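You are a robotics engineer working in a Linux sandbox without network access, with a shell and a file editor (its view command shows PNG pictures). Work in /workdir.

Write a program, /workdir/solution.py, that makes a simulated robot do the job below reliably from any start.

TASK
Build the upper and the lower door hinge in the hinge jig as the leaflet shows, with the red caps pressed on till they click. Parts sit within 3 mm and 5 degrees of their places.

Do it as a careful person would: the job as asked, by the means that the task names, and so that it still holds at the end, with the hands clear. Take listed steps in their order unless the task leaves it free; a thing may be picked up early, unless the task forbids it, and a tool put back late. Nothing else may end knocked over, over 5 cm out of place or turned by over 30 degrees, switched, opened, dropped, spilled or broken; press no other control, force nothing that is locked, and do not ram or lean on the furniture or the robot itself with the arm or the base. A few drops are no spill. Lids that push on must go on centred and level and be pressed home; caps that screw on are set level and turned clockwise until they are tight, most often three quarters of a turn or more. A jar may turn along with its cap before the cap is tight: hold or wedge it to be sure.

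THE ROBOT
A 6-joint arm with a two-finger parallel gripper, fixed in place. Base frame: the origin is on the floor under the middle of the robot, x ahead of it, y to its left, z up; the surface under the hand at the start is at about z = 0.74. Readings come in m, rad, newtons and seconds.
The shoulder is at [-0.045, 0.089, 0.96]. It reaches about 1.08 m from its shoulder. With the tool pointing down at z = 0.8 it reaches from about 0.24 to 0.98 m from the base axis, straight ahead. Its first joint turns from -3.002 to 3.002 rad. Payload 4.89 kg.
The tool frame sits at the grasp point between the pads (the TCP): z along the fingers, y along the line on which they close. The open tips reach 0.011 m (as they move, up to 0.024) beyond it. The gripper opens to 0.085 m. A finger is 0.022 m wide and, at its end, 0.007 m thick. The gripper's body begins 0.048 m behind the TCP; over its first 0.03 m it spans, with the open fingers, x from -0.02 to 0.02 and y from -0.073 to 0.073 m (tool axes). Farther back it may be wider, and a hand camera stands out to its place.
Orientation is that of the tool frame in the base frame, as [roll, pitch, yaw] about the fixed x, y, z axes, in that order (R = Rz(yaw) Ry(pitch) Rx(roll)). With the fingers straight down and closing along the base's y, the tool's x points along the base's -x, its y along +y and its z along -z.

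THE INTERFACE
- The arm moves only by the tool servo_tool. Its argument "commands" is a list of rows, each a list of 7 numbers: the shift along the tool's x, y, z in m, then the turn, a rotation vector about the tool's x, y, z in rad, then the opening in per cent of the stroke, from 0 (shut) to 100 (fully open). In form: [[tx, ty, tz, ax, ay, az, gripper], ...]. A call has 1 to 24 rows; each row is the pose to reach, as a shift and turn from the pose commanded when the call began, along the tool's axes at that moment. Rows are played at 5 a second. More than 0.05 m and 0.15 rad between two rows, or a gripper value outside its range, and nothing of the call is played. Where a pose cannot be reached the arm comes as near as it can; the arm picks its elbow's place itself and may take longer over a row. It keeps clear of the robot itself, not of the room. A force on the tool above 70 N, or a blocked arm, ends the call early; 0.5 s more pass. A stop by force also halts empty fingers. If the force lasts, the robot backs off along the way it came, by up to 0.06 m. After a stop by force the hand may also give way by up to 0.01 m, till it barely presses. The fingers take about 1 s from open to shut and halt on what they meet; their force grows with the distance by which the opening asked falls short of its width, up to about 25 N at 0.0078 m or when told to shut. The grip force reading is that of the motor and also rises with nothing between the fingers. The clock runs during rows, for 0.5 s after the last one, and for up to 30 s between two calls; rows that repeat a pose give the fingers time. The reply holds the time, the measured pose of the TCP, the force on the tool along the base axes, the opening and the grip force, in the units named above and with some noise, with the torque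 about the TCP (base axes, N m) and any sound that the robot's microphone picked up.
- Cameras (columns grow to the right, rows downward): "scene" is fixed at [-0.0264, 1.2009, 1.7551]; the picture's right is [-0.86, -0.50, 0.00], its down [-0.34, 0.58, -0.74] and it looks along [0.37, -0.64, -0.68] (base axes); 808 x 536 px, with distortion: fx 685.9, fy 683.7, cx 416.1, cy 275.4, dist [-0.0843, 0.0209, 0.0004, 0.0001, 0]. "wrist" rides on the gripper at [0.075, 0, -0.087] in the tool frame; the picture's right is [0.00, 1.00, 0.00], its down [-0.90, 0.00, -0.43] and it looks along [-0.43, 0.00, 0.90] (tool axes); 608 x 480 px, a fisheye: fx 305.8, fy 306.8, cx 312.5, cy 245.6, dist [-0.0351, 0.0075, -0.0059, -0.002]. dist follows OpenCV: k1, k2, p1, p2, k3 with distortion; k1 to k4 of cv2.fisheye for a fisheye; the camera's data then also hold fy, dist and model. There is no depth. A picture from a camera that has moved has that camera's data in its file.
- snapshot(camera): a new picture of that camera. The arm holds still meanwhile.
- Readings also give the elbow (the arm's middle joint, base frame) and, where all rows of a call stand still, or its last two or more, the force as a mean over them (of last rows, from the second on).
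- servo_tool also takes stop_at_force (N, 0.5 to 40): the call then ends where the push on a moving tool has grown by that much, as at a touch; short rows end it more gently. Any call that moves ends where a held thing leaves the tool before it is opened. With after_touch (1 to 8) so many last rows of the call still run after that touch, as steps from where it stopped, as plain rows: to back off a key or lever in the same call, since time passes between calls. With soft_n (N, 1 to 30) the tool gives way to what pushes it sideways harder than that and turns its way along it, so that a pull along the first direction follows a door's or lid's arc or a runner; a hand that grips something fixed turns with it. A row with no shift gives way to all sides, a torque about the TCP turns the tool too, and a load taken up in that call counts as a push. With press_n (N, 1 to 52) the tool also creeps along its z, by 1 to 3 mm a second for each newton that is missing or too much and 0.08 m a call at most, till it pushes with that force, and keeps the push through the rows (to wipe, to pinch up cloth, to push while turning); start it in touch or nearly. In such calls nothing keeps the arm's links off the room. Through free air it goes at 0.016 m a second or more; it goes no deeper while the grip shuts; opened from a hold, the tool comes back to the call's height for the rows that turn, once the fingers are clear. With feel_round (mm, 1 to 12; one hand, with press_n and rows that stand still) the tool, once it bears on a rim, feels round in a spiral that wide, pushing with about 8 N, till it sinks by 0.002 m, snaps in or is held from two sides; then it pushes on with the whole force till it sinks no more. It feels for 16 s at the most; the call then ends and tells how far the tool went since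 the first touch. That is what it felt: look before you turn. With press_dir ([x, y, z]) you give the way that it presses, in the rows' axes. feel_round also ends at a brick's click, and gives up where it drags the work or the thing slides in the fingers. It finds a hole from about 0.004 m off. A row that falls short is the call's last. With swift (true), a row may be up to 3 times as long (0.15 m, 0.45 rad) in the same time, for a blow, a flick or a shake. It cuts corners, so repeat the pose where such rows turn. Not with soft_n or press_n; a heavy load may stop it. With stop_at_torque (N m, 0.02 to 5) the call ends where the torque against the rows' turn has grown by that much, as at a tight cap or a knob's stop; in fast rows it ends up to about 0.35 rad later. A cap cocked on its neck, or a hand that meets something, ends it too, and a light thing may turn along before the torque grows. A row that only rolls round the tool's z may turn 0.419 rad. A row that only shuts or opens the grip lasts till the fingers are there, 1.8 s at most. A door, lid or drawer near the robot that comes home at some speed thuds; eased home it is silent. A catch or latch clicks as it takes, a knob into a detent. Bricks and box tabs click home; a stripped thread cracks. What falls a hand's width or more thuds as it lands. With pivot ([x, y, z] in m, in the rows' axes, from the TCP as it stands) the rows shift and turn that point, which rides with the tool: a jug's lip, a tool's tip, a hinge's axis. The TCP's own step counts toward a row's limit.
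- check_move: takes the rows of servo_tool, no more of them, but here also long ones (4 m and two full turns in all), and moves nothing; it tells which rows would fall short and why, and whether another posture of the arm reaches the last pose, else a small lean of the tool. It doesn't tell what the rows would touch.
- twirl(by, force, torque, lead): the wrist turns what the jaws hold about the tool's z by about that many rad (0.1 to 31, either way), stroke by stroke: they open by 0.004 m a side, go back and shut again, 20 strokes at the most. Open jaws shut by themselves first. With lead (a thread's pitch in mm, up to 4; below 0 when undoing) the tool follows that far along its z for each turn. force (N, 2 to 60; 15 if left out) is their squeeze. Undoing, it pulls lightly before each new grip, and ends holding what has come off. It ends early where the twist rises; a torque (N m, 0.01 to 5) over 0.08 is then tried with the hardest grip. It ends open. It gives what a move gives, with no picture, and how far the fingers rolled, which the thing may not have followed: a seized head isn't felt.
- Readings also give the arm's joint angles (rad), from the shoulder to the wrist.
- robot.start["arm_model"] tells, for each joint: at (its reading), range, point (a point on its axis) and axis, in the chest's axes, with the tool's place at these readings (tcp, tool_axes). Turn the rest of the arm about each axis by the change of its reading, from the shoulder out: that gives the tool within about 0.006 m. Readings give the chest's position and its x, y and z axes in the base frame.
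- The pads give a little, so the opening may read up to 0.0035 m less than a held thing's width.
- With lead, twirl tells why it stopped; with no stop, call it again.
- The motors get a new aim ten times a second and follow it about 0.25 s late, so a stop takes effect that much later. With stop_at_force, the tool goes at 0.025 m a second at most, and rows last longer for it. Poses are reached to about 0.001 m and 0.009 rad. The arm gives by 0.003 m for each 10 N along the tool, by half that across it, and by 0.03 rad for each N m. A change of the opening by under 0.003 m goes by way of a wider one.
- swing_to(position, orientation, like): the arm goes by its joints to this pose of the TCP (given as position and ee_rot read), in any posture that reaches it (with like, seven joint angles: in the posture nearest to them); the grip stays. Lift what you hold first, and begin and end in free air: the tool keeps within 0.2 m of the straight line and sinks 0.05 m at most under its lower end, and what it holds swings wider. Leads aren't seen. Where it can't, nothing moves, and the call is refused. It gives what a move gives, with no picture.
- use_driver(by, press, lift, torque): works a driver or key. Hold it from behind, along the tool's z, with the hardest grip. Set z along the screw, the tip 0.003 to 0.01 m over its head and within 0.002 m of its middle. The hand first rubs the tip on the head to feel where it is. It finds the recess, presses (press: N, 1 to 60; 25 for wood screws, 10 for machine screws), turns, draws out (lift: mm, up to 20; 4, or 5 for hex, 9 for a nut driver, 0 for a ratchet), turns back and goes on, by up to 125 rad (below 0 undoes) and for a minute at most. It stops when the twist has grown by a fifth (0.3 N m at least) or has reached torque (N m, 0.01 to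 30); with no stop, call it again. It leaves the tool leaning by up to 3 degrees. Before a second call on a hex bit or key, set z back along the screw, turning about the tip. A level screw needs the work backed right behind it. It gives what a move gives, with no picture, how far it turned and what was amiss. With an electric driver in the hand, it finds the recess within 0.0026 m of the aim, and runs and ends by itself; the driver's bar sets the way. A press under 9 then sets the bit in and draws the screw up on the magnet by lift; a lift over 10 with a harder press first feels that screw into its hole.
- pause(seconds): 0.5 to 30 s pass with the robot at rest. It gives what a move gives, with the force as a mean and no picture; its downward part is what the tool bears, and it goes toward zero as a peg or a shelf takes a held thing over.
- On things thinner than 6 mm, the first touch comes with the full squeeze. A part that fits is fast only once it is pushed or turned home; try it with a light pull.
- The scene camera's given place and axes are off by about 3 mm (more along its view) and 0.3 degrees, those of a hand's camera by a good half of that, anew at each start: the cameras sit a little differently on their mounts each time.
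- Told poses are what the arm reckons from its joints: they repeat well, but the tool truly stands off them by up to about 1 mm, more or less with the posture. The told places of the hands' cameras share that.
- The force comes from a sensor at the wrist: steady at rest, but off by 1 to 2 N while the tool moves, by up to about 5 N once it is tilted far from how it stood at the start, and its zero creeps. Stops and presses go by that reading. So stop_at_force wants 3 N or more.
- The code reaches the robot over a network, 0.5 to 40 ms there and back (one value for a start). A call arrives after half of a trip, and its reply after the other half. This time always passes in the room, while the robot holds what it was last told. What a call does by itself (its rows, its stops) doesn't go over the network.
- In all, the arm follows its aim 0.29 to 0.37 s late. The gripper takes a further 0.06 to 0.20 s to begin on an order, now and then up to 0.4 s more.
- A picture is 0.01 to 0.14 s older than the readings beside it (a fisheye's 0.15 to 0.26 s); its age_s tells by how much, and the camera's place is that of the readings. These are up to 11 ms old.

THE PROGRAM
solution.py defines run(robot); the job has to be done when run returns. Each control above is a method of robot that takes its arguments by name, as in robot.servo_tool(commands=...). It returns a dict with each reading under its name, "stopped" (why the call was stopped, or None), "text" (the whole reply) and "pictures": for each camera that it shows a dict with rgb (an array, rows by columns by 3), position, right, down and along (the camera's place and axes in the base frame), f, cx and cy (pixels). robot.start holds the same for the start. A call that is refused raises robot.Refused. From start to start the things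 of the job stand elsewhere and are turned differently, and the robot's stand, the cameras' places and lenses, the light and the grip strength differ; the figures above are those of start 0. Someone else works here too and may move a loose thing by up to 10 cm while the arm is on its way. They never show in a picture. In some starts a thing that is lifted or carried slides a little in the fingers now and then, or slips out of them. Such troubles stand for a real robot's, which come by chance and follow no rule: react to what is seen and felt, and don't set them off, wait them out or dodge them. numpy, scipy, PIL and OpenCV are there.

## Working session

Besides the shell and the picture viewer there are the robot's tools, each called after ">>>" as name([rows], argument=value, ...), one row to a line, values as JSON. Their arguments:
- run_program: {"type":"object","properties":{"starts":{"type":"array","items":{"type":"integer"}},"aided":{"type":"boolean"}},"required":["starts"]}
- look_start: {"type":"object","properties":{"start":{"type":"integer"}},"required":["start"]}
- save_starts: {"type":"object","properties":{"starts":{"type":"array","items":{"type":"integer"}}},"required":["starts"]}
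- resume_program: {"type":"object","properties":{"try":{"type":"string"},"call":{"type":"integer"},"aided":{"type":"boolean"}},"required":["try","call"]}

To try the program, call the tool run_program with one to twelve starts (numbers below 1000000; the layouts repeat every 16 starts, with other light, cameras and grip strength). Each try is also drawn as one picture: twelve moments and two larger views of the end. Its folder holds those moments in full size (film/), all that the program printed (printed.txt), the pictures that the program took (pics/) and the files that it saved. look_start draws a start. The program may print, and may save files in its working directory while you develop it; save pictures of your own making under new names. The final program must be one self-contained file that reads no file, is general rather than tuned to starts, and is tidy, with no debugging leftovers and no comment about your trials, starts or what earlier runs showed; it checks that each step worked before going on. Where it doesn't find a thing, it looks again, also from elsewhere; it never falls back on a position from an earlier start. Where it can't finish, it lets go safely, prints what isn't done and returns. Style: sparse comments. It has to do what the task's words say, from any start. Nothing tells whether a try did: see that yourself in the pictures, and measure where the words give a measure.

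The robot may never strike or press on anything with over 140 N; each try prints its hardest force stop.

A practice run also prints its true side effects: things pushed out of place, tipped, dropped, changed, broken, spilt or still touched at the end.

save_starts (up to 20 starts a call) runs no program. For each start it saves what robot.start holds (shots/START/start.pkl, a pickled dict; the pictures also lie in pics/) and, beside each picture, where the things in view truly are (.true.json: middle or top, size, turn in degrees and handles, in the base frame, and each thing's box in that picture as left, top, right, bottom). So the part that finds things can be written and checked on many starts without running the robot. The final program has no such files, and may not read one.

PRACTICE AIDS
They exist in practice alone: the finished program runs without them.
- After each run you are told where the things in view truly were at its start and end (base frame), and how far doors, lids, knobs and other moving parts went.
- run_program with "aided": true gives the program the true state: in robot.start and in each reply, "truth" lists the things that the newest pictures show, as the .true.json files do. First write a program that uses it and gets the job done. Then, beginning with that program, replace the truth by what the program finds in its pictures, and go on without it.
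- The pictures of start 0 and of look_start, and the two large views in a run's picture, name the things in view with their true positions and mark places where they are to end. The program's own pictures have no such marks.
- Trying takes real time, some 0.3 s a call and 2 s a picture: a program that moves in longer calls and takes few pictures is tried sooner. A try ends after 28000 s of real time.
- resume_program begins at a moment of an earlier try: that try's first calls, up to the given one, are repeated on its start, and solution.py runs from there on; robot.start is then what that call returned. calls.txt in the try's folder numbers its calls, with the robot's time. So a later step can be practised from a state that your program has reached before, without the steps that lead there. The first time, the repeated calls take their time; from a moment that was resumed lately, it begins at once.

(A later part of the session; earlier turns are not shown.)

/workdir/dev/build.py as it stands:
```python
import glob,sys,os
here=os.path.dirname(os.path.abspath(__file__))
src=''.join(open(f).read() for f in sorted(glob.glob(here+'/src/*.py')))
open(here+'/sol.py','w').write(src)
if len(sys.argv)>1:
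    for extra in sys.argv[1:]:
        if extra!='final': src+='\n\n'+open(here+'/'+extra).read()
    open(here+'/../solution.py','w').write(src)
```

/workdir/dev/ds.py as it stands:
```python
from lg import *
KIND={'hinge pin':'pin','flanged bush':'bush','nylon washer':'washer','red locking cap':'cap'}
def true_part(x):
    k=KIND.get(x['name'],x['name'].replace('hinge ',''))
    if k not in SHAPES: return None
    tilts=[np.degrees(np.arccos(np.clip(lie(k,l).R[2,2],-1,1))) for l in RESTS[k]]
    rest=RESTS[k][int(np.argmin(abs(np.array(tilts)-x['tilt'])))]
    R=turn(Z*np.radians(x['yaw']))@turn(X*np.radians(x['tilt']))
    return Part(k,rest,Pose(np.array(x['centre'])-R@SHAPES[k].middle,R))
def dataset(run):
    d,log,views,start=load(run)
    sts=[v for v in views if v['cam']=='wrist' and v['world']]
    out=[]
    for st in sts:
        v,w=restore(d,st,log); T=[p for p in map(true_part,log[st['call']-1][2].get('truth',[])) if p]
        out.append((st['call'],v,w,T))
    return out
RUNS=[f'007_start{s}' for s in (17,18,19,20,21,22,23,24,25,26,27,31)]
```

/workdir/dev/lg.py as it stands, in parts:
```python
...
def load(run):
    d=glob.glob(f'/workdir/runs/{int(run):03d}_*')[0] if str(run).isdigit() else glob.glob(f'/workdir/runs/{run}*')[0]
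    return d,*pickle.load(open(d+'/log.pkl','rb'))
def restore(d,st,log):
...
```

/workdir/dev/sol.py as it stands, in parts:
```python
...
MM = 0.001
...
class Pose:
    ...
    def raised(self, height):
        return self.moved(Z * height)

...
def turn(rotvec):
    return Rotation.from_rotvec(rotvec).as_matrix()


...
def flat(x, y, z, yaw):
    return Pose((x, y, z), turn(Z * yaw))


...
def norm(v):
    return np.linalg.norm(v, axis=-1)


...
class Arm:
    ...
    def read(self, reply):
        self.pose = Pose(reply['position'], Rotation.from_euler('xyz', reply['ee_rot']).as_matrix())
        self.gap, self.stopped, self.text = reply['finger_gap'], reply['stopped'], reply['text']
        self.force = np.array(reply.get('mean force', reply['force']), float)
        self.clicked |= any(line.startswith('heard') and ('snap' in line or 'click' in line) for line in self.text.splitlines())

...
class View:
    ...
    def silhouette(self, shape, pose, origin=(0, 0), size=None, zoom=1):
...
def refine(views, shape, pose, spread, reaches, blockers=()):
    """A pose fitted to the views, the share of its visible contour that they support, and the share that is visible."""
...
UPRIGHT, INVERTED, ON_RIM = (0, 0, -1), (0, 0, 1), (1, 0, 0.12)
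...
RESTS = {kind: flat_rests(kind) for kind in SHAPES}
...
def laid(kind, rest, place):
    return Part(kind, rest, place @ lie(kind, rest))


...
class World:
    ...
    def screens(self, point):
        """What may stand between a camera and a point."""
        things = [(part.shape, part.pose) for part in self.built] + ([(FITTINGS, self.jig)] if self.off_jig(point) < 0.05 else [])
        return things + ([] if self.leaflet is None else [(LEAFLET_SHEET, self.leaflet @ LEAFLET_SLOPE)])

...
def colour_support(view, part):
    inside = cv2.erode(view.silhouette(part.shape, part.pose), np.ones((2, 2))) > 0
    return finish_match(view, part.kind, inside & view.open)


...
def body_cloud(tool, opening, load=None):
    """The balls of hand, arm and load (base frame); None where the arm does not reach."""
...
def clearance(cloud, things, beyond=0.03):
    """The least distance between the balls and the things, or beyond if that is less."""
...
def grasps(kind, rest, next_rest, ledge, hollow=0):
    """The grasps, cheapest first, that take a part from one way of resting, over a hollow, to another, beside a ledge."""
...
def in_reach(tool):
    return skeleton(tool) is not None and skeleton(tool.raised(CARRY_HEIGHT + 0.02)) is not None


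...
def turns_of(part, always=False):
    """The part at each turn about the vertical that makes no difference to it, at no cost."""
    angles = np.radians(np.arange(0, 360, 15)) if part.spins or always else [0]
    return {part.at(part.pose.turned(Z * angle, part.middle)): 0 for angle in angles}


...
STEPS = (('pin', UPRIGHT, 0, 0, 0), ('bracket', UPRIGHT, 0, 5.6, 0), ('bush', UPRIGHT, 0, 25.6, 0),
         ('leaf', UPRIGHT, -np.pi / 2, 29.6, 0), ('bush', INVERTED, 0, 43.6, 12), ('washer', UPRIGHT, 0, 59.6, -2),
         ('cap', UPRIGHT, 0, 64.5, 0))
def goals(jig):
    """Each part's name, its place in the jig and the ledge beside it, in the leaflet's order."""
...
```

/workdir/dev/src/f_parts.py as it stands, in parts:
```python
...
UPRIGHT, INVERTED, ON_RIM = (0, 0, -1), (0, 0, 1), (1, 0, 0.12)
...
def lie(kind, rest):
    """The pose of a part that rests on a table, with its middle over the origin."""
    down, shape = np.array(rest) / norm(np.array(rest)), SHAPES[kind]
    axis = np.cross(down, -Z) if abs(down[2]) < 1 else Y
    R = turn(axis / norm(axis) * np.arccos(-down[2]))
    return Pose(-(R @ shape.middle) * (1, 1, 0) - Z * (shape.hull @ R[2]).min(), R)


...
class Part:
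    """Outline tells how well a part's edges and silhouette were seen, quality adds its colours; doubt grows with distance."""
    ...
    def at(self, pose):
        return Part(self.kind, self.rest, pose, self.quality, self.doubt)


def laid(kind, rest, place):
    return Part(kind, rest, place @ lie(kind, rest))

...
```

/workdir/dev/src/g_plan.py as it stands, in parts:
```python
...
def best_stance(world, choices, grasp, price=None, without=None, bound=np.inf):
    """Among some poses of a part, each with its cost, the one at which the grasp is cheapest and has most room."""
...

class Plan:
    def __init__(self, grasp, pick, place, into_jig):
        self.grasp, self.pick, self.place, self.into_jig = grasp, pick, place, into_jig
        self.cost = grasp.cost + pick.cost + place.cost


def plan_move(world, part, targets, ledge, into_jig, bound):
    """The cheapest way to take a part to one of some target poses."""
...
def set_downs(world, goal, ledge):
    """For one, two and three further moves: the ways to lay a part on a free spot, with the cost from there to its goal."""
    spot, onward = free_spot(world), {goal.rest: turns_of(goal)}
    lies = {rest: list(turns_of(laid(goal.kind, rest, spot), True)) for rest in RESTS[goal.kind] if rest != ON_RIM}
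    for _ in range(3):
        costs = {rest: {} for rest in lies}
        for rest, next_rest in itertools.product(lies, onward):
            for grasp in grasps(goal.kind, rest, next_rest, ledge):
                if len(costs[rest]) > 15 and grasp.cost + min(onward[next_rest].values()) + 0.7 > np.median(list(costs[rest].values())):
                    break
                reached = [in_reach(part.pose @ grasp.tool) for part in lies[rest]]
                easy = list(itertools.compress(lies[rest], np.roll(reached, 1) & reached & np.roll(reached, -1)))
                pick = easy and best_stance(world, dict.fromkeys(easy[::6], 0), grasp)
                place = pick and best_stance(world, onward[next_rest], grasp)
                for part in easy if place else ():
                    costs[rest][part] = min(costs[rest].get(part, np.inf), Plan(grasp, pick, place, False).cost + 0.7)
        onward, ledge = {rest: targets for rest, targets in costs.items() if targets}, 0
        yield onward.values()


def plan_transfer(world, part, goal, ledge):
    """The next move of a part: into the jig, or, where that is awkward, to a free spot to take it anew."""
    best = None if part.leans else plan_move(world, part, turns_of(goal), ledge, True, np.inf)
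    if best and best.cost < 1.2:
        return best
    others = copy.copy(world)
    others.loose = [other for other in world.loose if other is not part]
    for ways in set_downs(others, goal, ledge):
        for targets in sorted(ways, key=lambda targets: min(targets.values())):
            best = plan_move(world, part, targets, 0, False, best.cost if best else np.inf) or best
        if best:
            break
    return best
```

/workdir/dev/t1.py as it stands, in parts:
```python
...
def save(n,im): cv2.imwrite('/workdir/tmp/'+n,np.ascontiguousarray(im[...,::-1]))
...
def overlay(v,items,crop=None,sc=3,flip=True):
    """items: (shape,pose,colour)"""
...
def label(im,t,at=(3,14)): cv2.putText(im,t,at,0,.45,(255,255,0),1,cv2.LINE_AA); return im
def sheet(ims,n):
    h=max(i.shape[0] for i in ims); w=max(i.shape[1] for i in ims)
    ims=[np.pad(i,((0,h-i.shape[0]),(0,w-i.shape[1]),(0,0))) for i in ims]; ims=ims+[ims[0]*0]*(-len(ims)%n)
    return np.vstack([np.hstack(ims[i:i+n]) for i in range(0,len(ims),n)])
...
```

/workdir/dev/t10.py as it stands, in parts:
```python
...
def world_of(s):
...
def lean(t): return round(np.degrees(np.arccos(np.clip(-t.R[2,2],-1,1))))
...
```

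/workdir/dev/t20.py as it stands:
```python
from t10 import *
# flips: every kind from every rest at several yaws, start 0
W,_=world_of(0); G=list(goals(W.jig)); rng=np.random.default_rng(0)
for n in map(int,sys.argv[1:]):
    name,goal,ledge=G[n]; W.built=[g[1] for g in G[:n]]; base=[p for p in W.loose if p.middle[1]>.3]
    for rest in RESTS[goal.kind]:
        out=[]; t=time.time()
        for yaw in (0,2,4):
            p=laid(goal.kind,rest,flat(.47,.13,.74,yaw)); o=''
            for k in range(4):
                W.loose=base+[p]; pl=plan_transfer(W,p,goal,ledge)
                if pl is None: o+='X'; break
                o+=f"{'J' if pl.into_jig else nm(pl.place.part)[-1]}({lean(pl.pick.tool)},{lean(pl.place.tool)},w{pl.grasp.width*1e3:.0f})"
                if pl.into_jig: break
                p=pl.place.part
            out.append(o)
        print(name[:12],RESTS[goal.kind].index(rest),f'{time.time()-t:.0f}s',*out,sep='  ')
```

```bash
cd /workdir/dev; cat > t25.py <<'E'
from t10 import *
W,_=world_of(0); W.loose=[]
for kind,a,b in (('bush',2,0),('bush',0,2),('bush',1,2),('short bracket',1,2),('short bracket',1,3),('long bracket',1,3),('short leaf',1,3)):
    ra,rb=RESTS[kind][a],RESTS[kind][b]; G=grasps(kind,ra,rb,0); print(kind,a,b,len(G))
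    for g in G[:6]:
        o=[]
        for r in (ra,rb):
            T=[p for p in turns_of(laid(kind,r,flat(.47,.13,.74,0)),True) if in_reach(p.pose@g.tool)]
            if not T: o.append('unreach'); continue
            t=T[0].pose@g.tool; c=body_cloud(t,g.width+.005); 
            sw=np.vstack([c+(0,0,h,0) for h in (0,.01,.022,.04)])
            o.append(f'lean{lean(t)} n{len(T)} bench{((c[:,2]-c[:,3]).min()-W.bench)*1e3:.1f} self{clearance(sw,[(T[0].shape,T[0].pose)],.005)*1e3:.1f}')
        print(f'   c{g.cost:.1f} w{g.width*1e3:.0f}',o)
E
python t25.py
```

```text
bush 2 0 0
bush 0 2 0
bush 1 2 8
   c1.7 w24 ['lean30 n19 bench4.5 self2.5', 'lean37 n15 bench1.5 self2.5']
   c1.7 w24 ['lean38 n18 bench2.8 self2.5', 'lean30 n18 bench1.5 self2.5']
   c1.9 w24 ['lean23 n22 bench6.4 self2.5', 'lean45 n14 bench1.5 self2.5']
   c1.9 w24 ['lean45 n17 bench1.5 self2.5', 'lean22 n21 bench1.5 self2.5']
   c2.0 w24 ['lean15 n23 bench8.1 self2.5', 'lean52 n14 bench-13.6 self2.5']
   c2.1 w24 ['lean53 n17 bench1.2 self2.5', 'lean15 n23 bench2.6 self2.5']
short bracket 1 2 0
short bracket 1 3 6
   c3.0 w8 ['lean49 n17 bench0.1 self-2.2', 'lean48 n15 bench29.4 self-0.5']
   c3.0 w8 ['lean49 n15 bench-1.7 self-2.2', 'lean48 n17 bench30.7 self-0.5']
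   c3.2 w8 ['lean42 n18 bench0.1 self-2.2', 'lean55 n15 bench13.4 self-0.5']
   c3.2 w8 ['lean42 n17 bench0.1 self-2.2', 'lean55 n17 bench30.9 self-0.5']
   c3.2 w8 ['lean55 n17 bench0.2 self-2.2', 'lean42 n16 bench30.8 self-0.5']
   c3.2 w8 ['lean55 n14 bench-17.4 self-2.2', 'lean42 n17 bench30.8 self-0.5']
long bracket 1 3 8
   c2.9 w8 ['lean47 n17 bench0.4 self-3.1', 'lean46 n14 bench32.0 self0.5']
   c2.9 w8 ['lean47 n15 bench-0.2 self-3.1', 'lean46 n17 bench32.1 self0.5']
   c3.1 w8 ['lean40 n17 bench0.4 self-3.1', 'lean54 n15 bench15.6 self0.5']
   c3.1 w8 ['lean40 n15 bench0.4 self-3.1', 'lean54 n17 bench32.4 self0.5']
   c3.1 w8 ['lean54 n17 bench0.7 self-3.1', 'lean39 n16 bench32.1 self0.5']
   c3.1 w8 ['lean54 n14 bench-16.4 self-3.1', 'lean39 n18 bench32.1 self0.5']
short leaf 1 3 10
   c2.9 w8 ['lean46 n17 bench3.1 self-1.4', 'lean47 n15 bench27.6 self0.4']
   c2.9 w8 ['lean46 n14 bench3.1 self-1.4', 'lean47 n17 bench27.8 self0.4']
   c3.1 w8 ['lean53 n18 bench2.5 self-1.4', 'lean40 n16 bench27.9 self0.4']
   c3.1 w8 ['lean53 n15 bench-14.0 self-1.4', 'lean40 n18 bench27.9 self0.4']
   c3.1 w8 ['lean39 n17 bench3.9 self-1.4', 'lean54 n15 bench11.0 self0.4']
   c3.1 w8 ['lean39 n14 bench3.9 self-1.4', 'lean54 n17 bench27.9 self0.4']
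```

```bash
cd /workdir/dev; python - <<'E'
def sub(f,a,b,n=1):
    s=open(f).read(); assert s.count(a)>=1,(f,a); open(f,'w').write(s.replace(a,b) if n==0 else s.replace(a,b,n))
f='src/g_plan.py'
sub(f,"class Plan:",'''def tipped(targets, rest):
    """Set-downs that are over a quarter turn from a way of resting, tipped back a little: the part drops the rest of the way."""
    tips = {}
    for part, cost in targets.items():
        start, end = (-lie(part.kind, way).R[2] for way in (rest, part.rest))
        short = np.arccos(np.clip(start @ end, -1, 1)) - 1.62
        if 0.1 < short < 0.5:
            back = turn(np.cross(end, start) / norm(np.cross(end, start)) * short)
            part = Part(part.kind, tuple(back @ end), part.pose @ Pose(R=back.T)).set_on(part.bottom)
        tips[part] = cost
    return tips


class Plan:''')
sub('src/f_parts.py',"""        return Part(self.kind, self.rest, pose, self.quality, self.doubt)
""","""        return Part(self.kind, self.rest, pose, self.quality, self.doubt)

    def set_on(self, height):
        return self.at(self.pose.raised(height - self.bottom))
""")
sub(f,"""    for _ in range(3):
        costs = {rest: {} for rest in lies}
        for rest, next_rest in itertools.product(lies, onward):
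            for grasp in grasps(goal.kind, rest, next_rest, ledge):
                if len(costs[rest]) > 15 and grasp.cost + min(onward[next_rest].values()) + 0.7 > np.median(list(costs[rest].values())):
                    break
""","""    for moves in range(3):
        costs = {rest: {} for rest in lies}
        for rest, targets in itertools.product(lies, onward):
            targets = tipped(targets, rest) if moves else targets
            for grasp in grasps(goal.kind, rest, next(iter(targets)).rest, 0 if moves else ledge):
                if len(costs[rest]) > 15 and grasp.cost + min(targets.values()) + 0.7 > np.median(list(costs[rest].values())):
                    break
""")
sub(f,"best_stance(world, onward[next_rest], grasp)","best_stance(world, targets, grasp)")
sub(f,"{goal.rest: turns_of(goal)}","[turns_of(goal)]")
sub(f,"""        onward, ledge = {rest: targets for rest, targets in costs.items() if targets}, 0
        yield onward.values()
""","""        onward = [targets for targets in costs.values() if targets]
        yield onward
""")
sub(f,"plan_move(world, part, targets, 0, False,","plan_move(world, part, tipped(targets, part.rest), 0, False,")
sub('t20.py',"                p=pl.place.part\n","""                p=pl.place.part
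                if p.leans:
                    d=-p.pose.R[2]; r=max([r for r in RESTS[p.kind] if r!=ON_RIM],key=lambda r:-lie(p.kind,r).R[2]@d); e=-lie(p.kind,r).R[2]; ax=np.cross(e,d)
                    p=Part(p.kind,r,p.pose@Pose(R=turn(ax/norm(ax)*np.arccos(e@d)))).set_on(.74); o+=nm(p)[-1]+'>'
""")
E
python build.py; (python t20.py 4 8 2 12 > ../tmp/o1.txt 2>&1 &  python t20.py 3 7 > ../tmp/o2.txt 2>&1; wait); cat ../tmp/o1.txt ../tmp/o2.txt
```

```text
top bush of   0  0s  J(0,0,w14)  J(0,0,w14)  J(0,0,w14)
top bush of   1  1s  X  X  X
top bush of   2  1s  X  X  X
top bush of   3  1s  J(45,52,w14)  J(45,52,w14)  X
top bush of   0  3s  L(45,48,w14)2>1(37,30,w24)J(0,0,w24)  L(45,48,w14)2>1(37,30,w24)J(0,0,w24)  L(45,48,w14)2>1(37,30,w24)J(0,0,w24)
top bush of   1  0s  J(0,0,w24)  J(0,0,w24)  J(0,0,w24)
top bush of   2  1s  1(15,52,w24)J(0,0,w24)  1(37,30,w24)J(0,0,w24)  1(37,30,w24)J(0,0,w24)
top bush of   3  2s  2(0,16,w14)1(37,30,w24)J(0,0,w24)  1(45,38,w24)J(0,0,w24)  1(38,46,w24)J(0,0,w24)
top bracket   0  1s  J(0,0,w56)  J(0,0,w56)  J(0,0,w56)
top bracket   1  49s  L(52,40,w56)2>0(37,52,w56)J(0,0,w56)  1(0,0,w56)L(45,48,w56)2>0(37,52,w56)J(0,0,w56)  L(45,48,w56)2>0(37,52,w56)J(0,0,w56)
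top bracket   2  21s  0(38,52,w56)J(0,0,w56)  2(0,0,w56)0(38,52,w56)J(0,0,w56)  0(38,52,w56)J(0,0,w56)
top bracket   3  26s  0(48,45,w8)J(0,0,w56)  0(48,45,w8)J(0,0,w56)  3(0,0,w40)0(48,45,w8)J(0,0,w56)
top bracket   4  18s  0(35,60,w8)J(0,0,w56)  0(48,45,w8)J(0,0,w56)  0(48,45,w8)J(0,0,w56)
top cap of t  0  0s  J(0,0,w22)  J(0,0,w22)  J(0,0,w22)
top cap of t  1  5s  2(60,30,w22)J(38,52,w22)  2(60,30,w22)J(38,52,w22)  2(60,30,w22)J(38,52,w22)
top cap of t  2  2s  J(38,52,w22)  J(45,45,w22)  J(30,60,w22)
top bracket   0  1s  J(0,0,w56)  J(0,0,w56)  J(0,0,w56)
top bracket   1  51s  L(53,40,w56)2>0(38,52,w56)J(0,0,w56)  1(0,0,w56)L(45,48,w56)2>0(38,52,w56)J(0,0,w56)  L(45,48,w56)2>0(38,52,w56)J(0,0,w56)
top bracket   2  21s  0(38,52,w56)J(0,0,w56)  L(38,55,w40)4>J(32,60,w8)  0(38,52,w56)J(0,0,w56)
top bracket   3  27s  0(46,45,w8)J(0,0,w56)  0(46,45,w8)J(0,0,w56)  3(0,0,w40)0(46,45,w8)J(0,0,w56)
top bracket   4  22s  4(0,0,w40)J(32,60,w8)  J(32,60,w8)  J(32,60,w8)
top leaf of   0  1s  J(0,0,w48)  J(0,0,w48)  J(0,0,w48)
top leaf of   1  21s  4(46,46,w8)0(46,45,w8)J(0,0,w48)  4(46,46,w8)0(46,45,w8)J(0,0,w48)  3(46,46,w8)J(46,45,w8)
top leaf of   2  12s  0(38,52,w48)J(0,0,w48)  L(38,55,w36)4>J(60,30,w8)  0(38,52,w48)J(0,0,w48)
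top leaf of   3  13s  0(46,45,w8)J(0,0,w48)  J(46,45,w8)  3(0,0,w36)J(46,45,w8)
top leaf of   4  13s  4(0,0,w36)0(46,45,w8)J(0,0,w48)  J(60,30,w8)  0(46,45,w8)J(0,0,w48)
```

```bash
cd /workdir/dev; cat > t25.py <<'E'
from t10 import *
W,_=world_of(0); W.loose=[]
for kind,a,b in (('bush',2,0),('bush',3,0)):
    ra,rb=RESTS[kind][a],RESTS[kind][b]
    TT=[turns_of(laid(kind,r,flat(.47,.13,.74,0)),True) for r in (ra,rb)]; TT[1]=tipped(TT[1],ra); rb=next(iter(TT[1])).rest
    G=grasps(kind,ra,rb,0); print(kind,a,b,len(G),rb)
    for g in G[:6]:
        o=[]
        for T in TT:
            T=[p for p in T if in_reach(p.pose@g.tool)]
            if not T: o.append('unreach'); continue
            t=T[0].pose@g.tool; c=body_cloud(t,g.width+.005); 
            sw=np.vstack([c+(0,0,h,0) for h in (0,.01,.022,.04)])
            o.append(f'lean{lean(t)} n{len(T)} bench{((c[:,2]-c[:,3]).min()-W.bench)*1e3:.1f} self{clearance(sw,[(T[0].shape,T[0].pose)],.005)*1e3:.1f}')
        print(f'   c{g.cost:.1f} w{g.width*1e3:.0f}',o)
E
python t25.py
```

```text
bush 2 0 0 (np.float64(0.3390166362736802), np.float64(0.0), np.float64(-0.9407803783719552))
bush 3 0 6 (0, 0, -1)
   c2.7 w14 ['lean45 n17 bench1.3 self1.9', 'lean52 n14 bench-7.4 self1.9']
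   c2.7 w14 ['lean45 n14 bench1.3 self1.9', 'lean52 n17 bench5.9 self1.9']
   c2.8 w14 ['lean38 n18 bench2.1 self0.8', 'lean59 n14 bench-25.4 self0.8']
   c2.8 w14 ['lean38 n15 bench2.1 self0.8', 'lean59 n17 bench4.8 self0.8']
   c2.9 w14 ['lean60 n17 bench1.9 self1.4', 'lean37 n15 bench4.6 self1.4']
   c2.9 w14 ['lean60 n14 bench-29.8 self1.4', 'lean37 n18 bench4.6 self1.4']
```

```bash
cd /workdir/dev; python - <<'E'
def sub(f,a,b,n=1):
    s=open(f).read(); assert s.count(a)>=1,(f,a); open(f,'w').write(s.replace(a,b) if n==0 else s.replace(a,b,n))
f='src/g_plan.py'
sub(f,"""        short = np.arccos(np.clip(start @ end, -1, 1)) - 1.62
        if 0.1 < short < 0.5:
""","""        angle = np.arccos(np.clip(start @ end, -1, 1))
        if 1.72 < angle < 2.1:
            short = angle - (1.25 if (part.kind, part.rest) == ('bush', UPRIGHT) else 1.62)
""")
E
python build.py; python t25.py | head -7; python t20.py 4 5 9; python t10.py
```

```text
bush 2 0 18 (np.float64(0.6562751835224617), np.float64(0.0), np.float64(-0.7545216255963503))
   c1.8 w24 ['lean37 n18 bench3.4 self2.6', 'lean34 n16 bench1.4 self2.6']
   c1.8 w24 ['lean37 n15 bench3.4 self2.6', 'lean34 n18 bench1.4 self2.6']
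   c1.9 w14 ['lean22 n21 bench1.2 self1.0', 'lean49 n14 bench5.6 self2.5']
   c1.9 w14 ['lean22 n20 bench1.2 self1.0', 'lean49 n17 bench12.7 self2.5']
   c1.9 w24 ['lean30 n19 bench5.3 self2.5', 'lean42 n14 bench1.2 self2.5']
   c1.9 w24 ['lean30 n18 bench5.3 self2.5', 'lean42 n17 bench1.2 self2.5']
top bush of   0  0s  J(0,0,w14)  J(0,0,w14)  J(0,0,w14)
top bush of   1  2s  2(38,30,w24)L(37,34,w24)0>J(0,0,w14)  2(38,30,w24)L(37,34,w24)0>J(0,0,w14)  2(38,30,w24)L(37,34,w24)0>J(0,0,w14)
top bush of   2  1s  L(37,34,w24)0>J(0,0,w14)  L(37,34,w24)0>J(0,0,w14)  L(22,49,w14)0>J(0,0,w14)
top bush of   3  2s  J(45,52,w14)  J(45,52,w14)  2(0,16,w14)L(37,34,w24)0>J(0,0,w14)
top bush of   0  0s  J(0,0,w14)  J(0,0,w14)  J(0,0,w14)
top bush of   1  2s  2(38,30,w24)L(37,34,w24)0>J(0,0,w14)  2(38,30,w24)L(37,34,w24)0>J(0,0,w14)  2(38,30,w24)L(37,34,w24)0>J(0,0,w14)
top bush of   2  1s  L(37,34,w24)0>J(0,0,w14)  L(37,34,w24)0>J(0,0,w14)  L(22,49,w14)0>J(0,0,w14)
top bush of   3  2s  J(45,52,w14)  J(45,52,w14)  2(0,16,w14)L(37,34,w24)0>J(0,0,w14)
top bush of   0  3s  L(45,48,w14)2>1(37,30,w24)J(0,0,w24)  L(45,48,w14)2>1(37,30,w24)J(0,0,w24)  L(45,48,w14)2>1(37,30,w24)J(0,0,w24)
top bush of   1  0s  J(0,0,w24)  J(0,0,w24)  J(0,0,w24)
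top bush of   2  1s  1(15,52,w24)J(0,0,w24)  1(37,30,w24)J(0,0,w24)  1(37,30,w24)J(0,0,w24)
top bush of   3  2s  2(0,16,w14)1(37,30,w24)J(0,0,w24)  1(45,38,w24)J(0,0,w24)  1(38,46,w24)J(0,0,w24)
0 13.8 pin c0.0 w10 l0/0 o14 15 | pin c0.0 w10 l0/0 o14 14 | short bracket c0.2 w56 l0/0 o14 33 | long bracket c0.1 w56 l0/0 o14 14 | bush c0.0 w14 l0/0 o14 8 | bush c0.0 w14 l0/0 o14 14 | short leaf c0.2 w48 l0/0 o14 14 | long leaf c0.8 w48 l15/15 o14 26 | bush c0.7 w24 l0/0 o14 8 | bush c0.6 w24 l0/0 o14 10 | washer c0.8 w26 l0/0 o14 10 | washer c0.8 w26 l0/0 o14 13 | cap c0.0 w22 l0/0 o14 9 | cap c0.0 w22 l0/0 o14 9
1 16.7 short bracket>spot c1.5 w56 l23/23 o14 20
2 11.8 
3 12.3 pin c2.5 w10 l45/50 o14 26
4 10.5 washer c1.1 w26 l8/8 o14 10
5 13.2 
6 11.6 
7 11.6 
8 7.1 
9 12.3 
10 11.6 
11 13.5 
12 11.2 
13 13.0 
14 7.6 
15 11.5 
```

```bash
cd /workdir/dev; cat > t26.py <<'E'
from ds import *
from multiprocessing import Pool
cv2.setNumThreads(1)
def fit(v,w,goal,h):
    pose, share, seen = refine([v], goal.shape, goal.pose.raised(h), (0.5 * MM, 0.5 * MM, 0.0015, 0.015, 0.015, 0.02),(4, 3, 2), w.screens(goal.middle))
    m=(cv2.erode(v.silhouette(goal.shape,pose),np.ones((2,2)))>0)&v.open
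    return share,seen,colour_support(v,goal.at(pose)),(pose.p[2]-goal.pose.p[2])*1e3,pose,np.r_[np.percentile(v.red[m],70),np.percentile(v.blue[m],30),np.percentile(v.light[m],(15,85))]
def one(run):
    try: d,log,views,start=load(run)
    except Exception: return []
    out=[]
    for st in views:
        if st['by']!='check_seat': continue
        v,w=restore(d,st,log); G=[g[1] for g in goals(w.jig)]; n=len(w.built)
        r=fit(v,w,G[n],0); im=label(overlay(v,[(G[n].shape,r[4],(255,0,255))],50,1.5),f'{r[0]:.2f} c{r[2]:.2f} {r[3]:.1f}')
        out.append((1,n//2,run,r,im))
        if n<12:
            w.built.append(G[n]); g=G[n+2]
            r=max((fit(v,w,g,h) for h in np.arange(0,.074-(g.bottom-w.jig.p[2]),.004)),key=lambda r:r[0]*(.35+.65*r[2]))
            out.append((0,n//2+1,run,r,label(overlay(v,[(g.shape,r[4],(0,255,255))],50,1.5),f'{r[0]:.2f} c{r[2]:.2f} {r[3]:.1f}')))
    return out
if __name__=='__main__':
    with Pool(2) as P: R=sum(P.map(one,[d.split('/')[-1] for d in glob.glob('/workdir/runs/008_*')],1),[])
    ims=[]
    for k in range(7):
        for pos in (1,0):
            S=[r for r in R if r[:2]==(pos,k)]
            if not S: continue
            A=np.array([r[3][:4] for r in S]); q=A[:,0]*(.35+.65*A[:,2])
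            print(STEPS[k][0],pos,len(S),'share',np.percentile(A[:,0],(0,50,100)).round(2),'col',np.percentile(A[:,2],(0,50,100)).round(2),'q',np.percentile(q,(0,50,100)).round(2),'h',np.percentile(A[:,3],(0,50,100)).round(1))
            if pos and A[:,2].min()<.8: print('     ',np.percentile([r[3][5] for r in S],(0,100),axis=0).round(2).tolist())
            o=np.argsort(q if pos else -q); ims+=[S[i][4] for i in o[:5]]
    save('a.png',sheet(ims,10))
E
python t26.py
```

```text
pin 1 22 share [0.77 0.82 0.86] col [1. 1. 1.] q [0.77 0.82 0.86] h [-1.3 -0.7  0.7]
bracket 1 20 share [0.6  0.74 0.78] col [0.14 0.62 1.  ] q [0.28 0.49 0.78] h [-1.8 -0.8  0.5]
      [[0.25, -0.03, -1.87, -0.37], [0.38, 0.12, -1.25, -0.12]]
bracket 0 22 share [0.24 0.38 0.45] col [0.   0.24 1.  ] q [0.13 0.2  0.35] h [ 1.3  9.6 69.4]
bush 1 20 share [0.66 0.74 0.85] col [0.9 1.  1. ] q [0.66 0.74 0.81] h [-1.7 -0.9  0. ]
bush 0 20 share [0.48 0.69 0.76] col [0.   0.   0.07] q [0.17 0.24 0.27] h [ 0.6  7.8 25.1]
leaf 1 19 share [0.59 0.68 0.73] col [0.77 1.   1.  ] q [0.54 0.65 0.72] h [-1.3 -0.6  0.8]
      [[0.18, 0.03, -0.65, 0.28], [0.25, 0.17, -0.16, 0.65]]
leaf 0 20 share [0.23 0.32 0.44] col [0.   0.33 0.73] q [0.12 0.17 0.24] h [ 0.1 29.2 43.1]
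bush 1 18 share [0.68 0.77 0.88] col [0.95 1.   1.  ] q [0.68 0.77 0.88] h [-1.1 -0.3  0.1]
bush 0 19 share [0.23 0.66 0.91] col [0. 0. 1.] q [0.23 0.3  0.49] h [ 8.  11.2 28.4]
washer 1 18 share [0.7  0.81 0.86] col [0.02 0.76 1.  ] q [0.29 0.64 0.85] h [-1.4 -0.5  0.7]
      [[0.21, 0.04, -0.52, 0.12], [0.24, 0.07, -0.19, 0.42]]
washer 0 18 share [0.34 0.38 0.47] col [0. 0. 0.] q [0.12 0.13 0.16] h [-2.3  3.1 14.7]
cap 1 17 share [0.76 0.83 0.91] col [0.   0.81 1.  ] q [0.27 0.68 0.91] h [-1.4 -0.9 -0.5]
      [[1.15, -0.05, -1.49, -1.08], [1.36, 0.02, -1.1, -0.74]]
cap 0 18 share [0.29 0.34 0.41] col [0. 0. 0.] q [0.1  0.12 0.14] h [-1.8  7.9  9.4]
```

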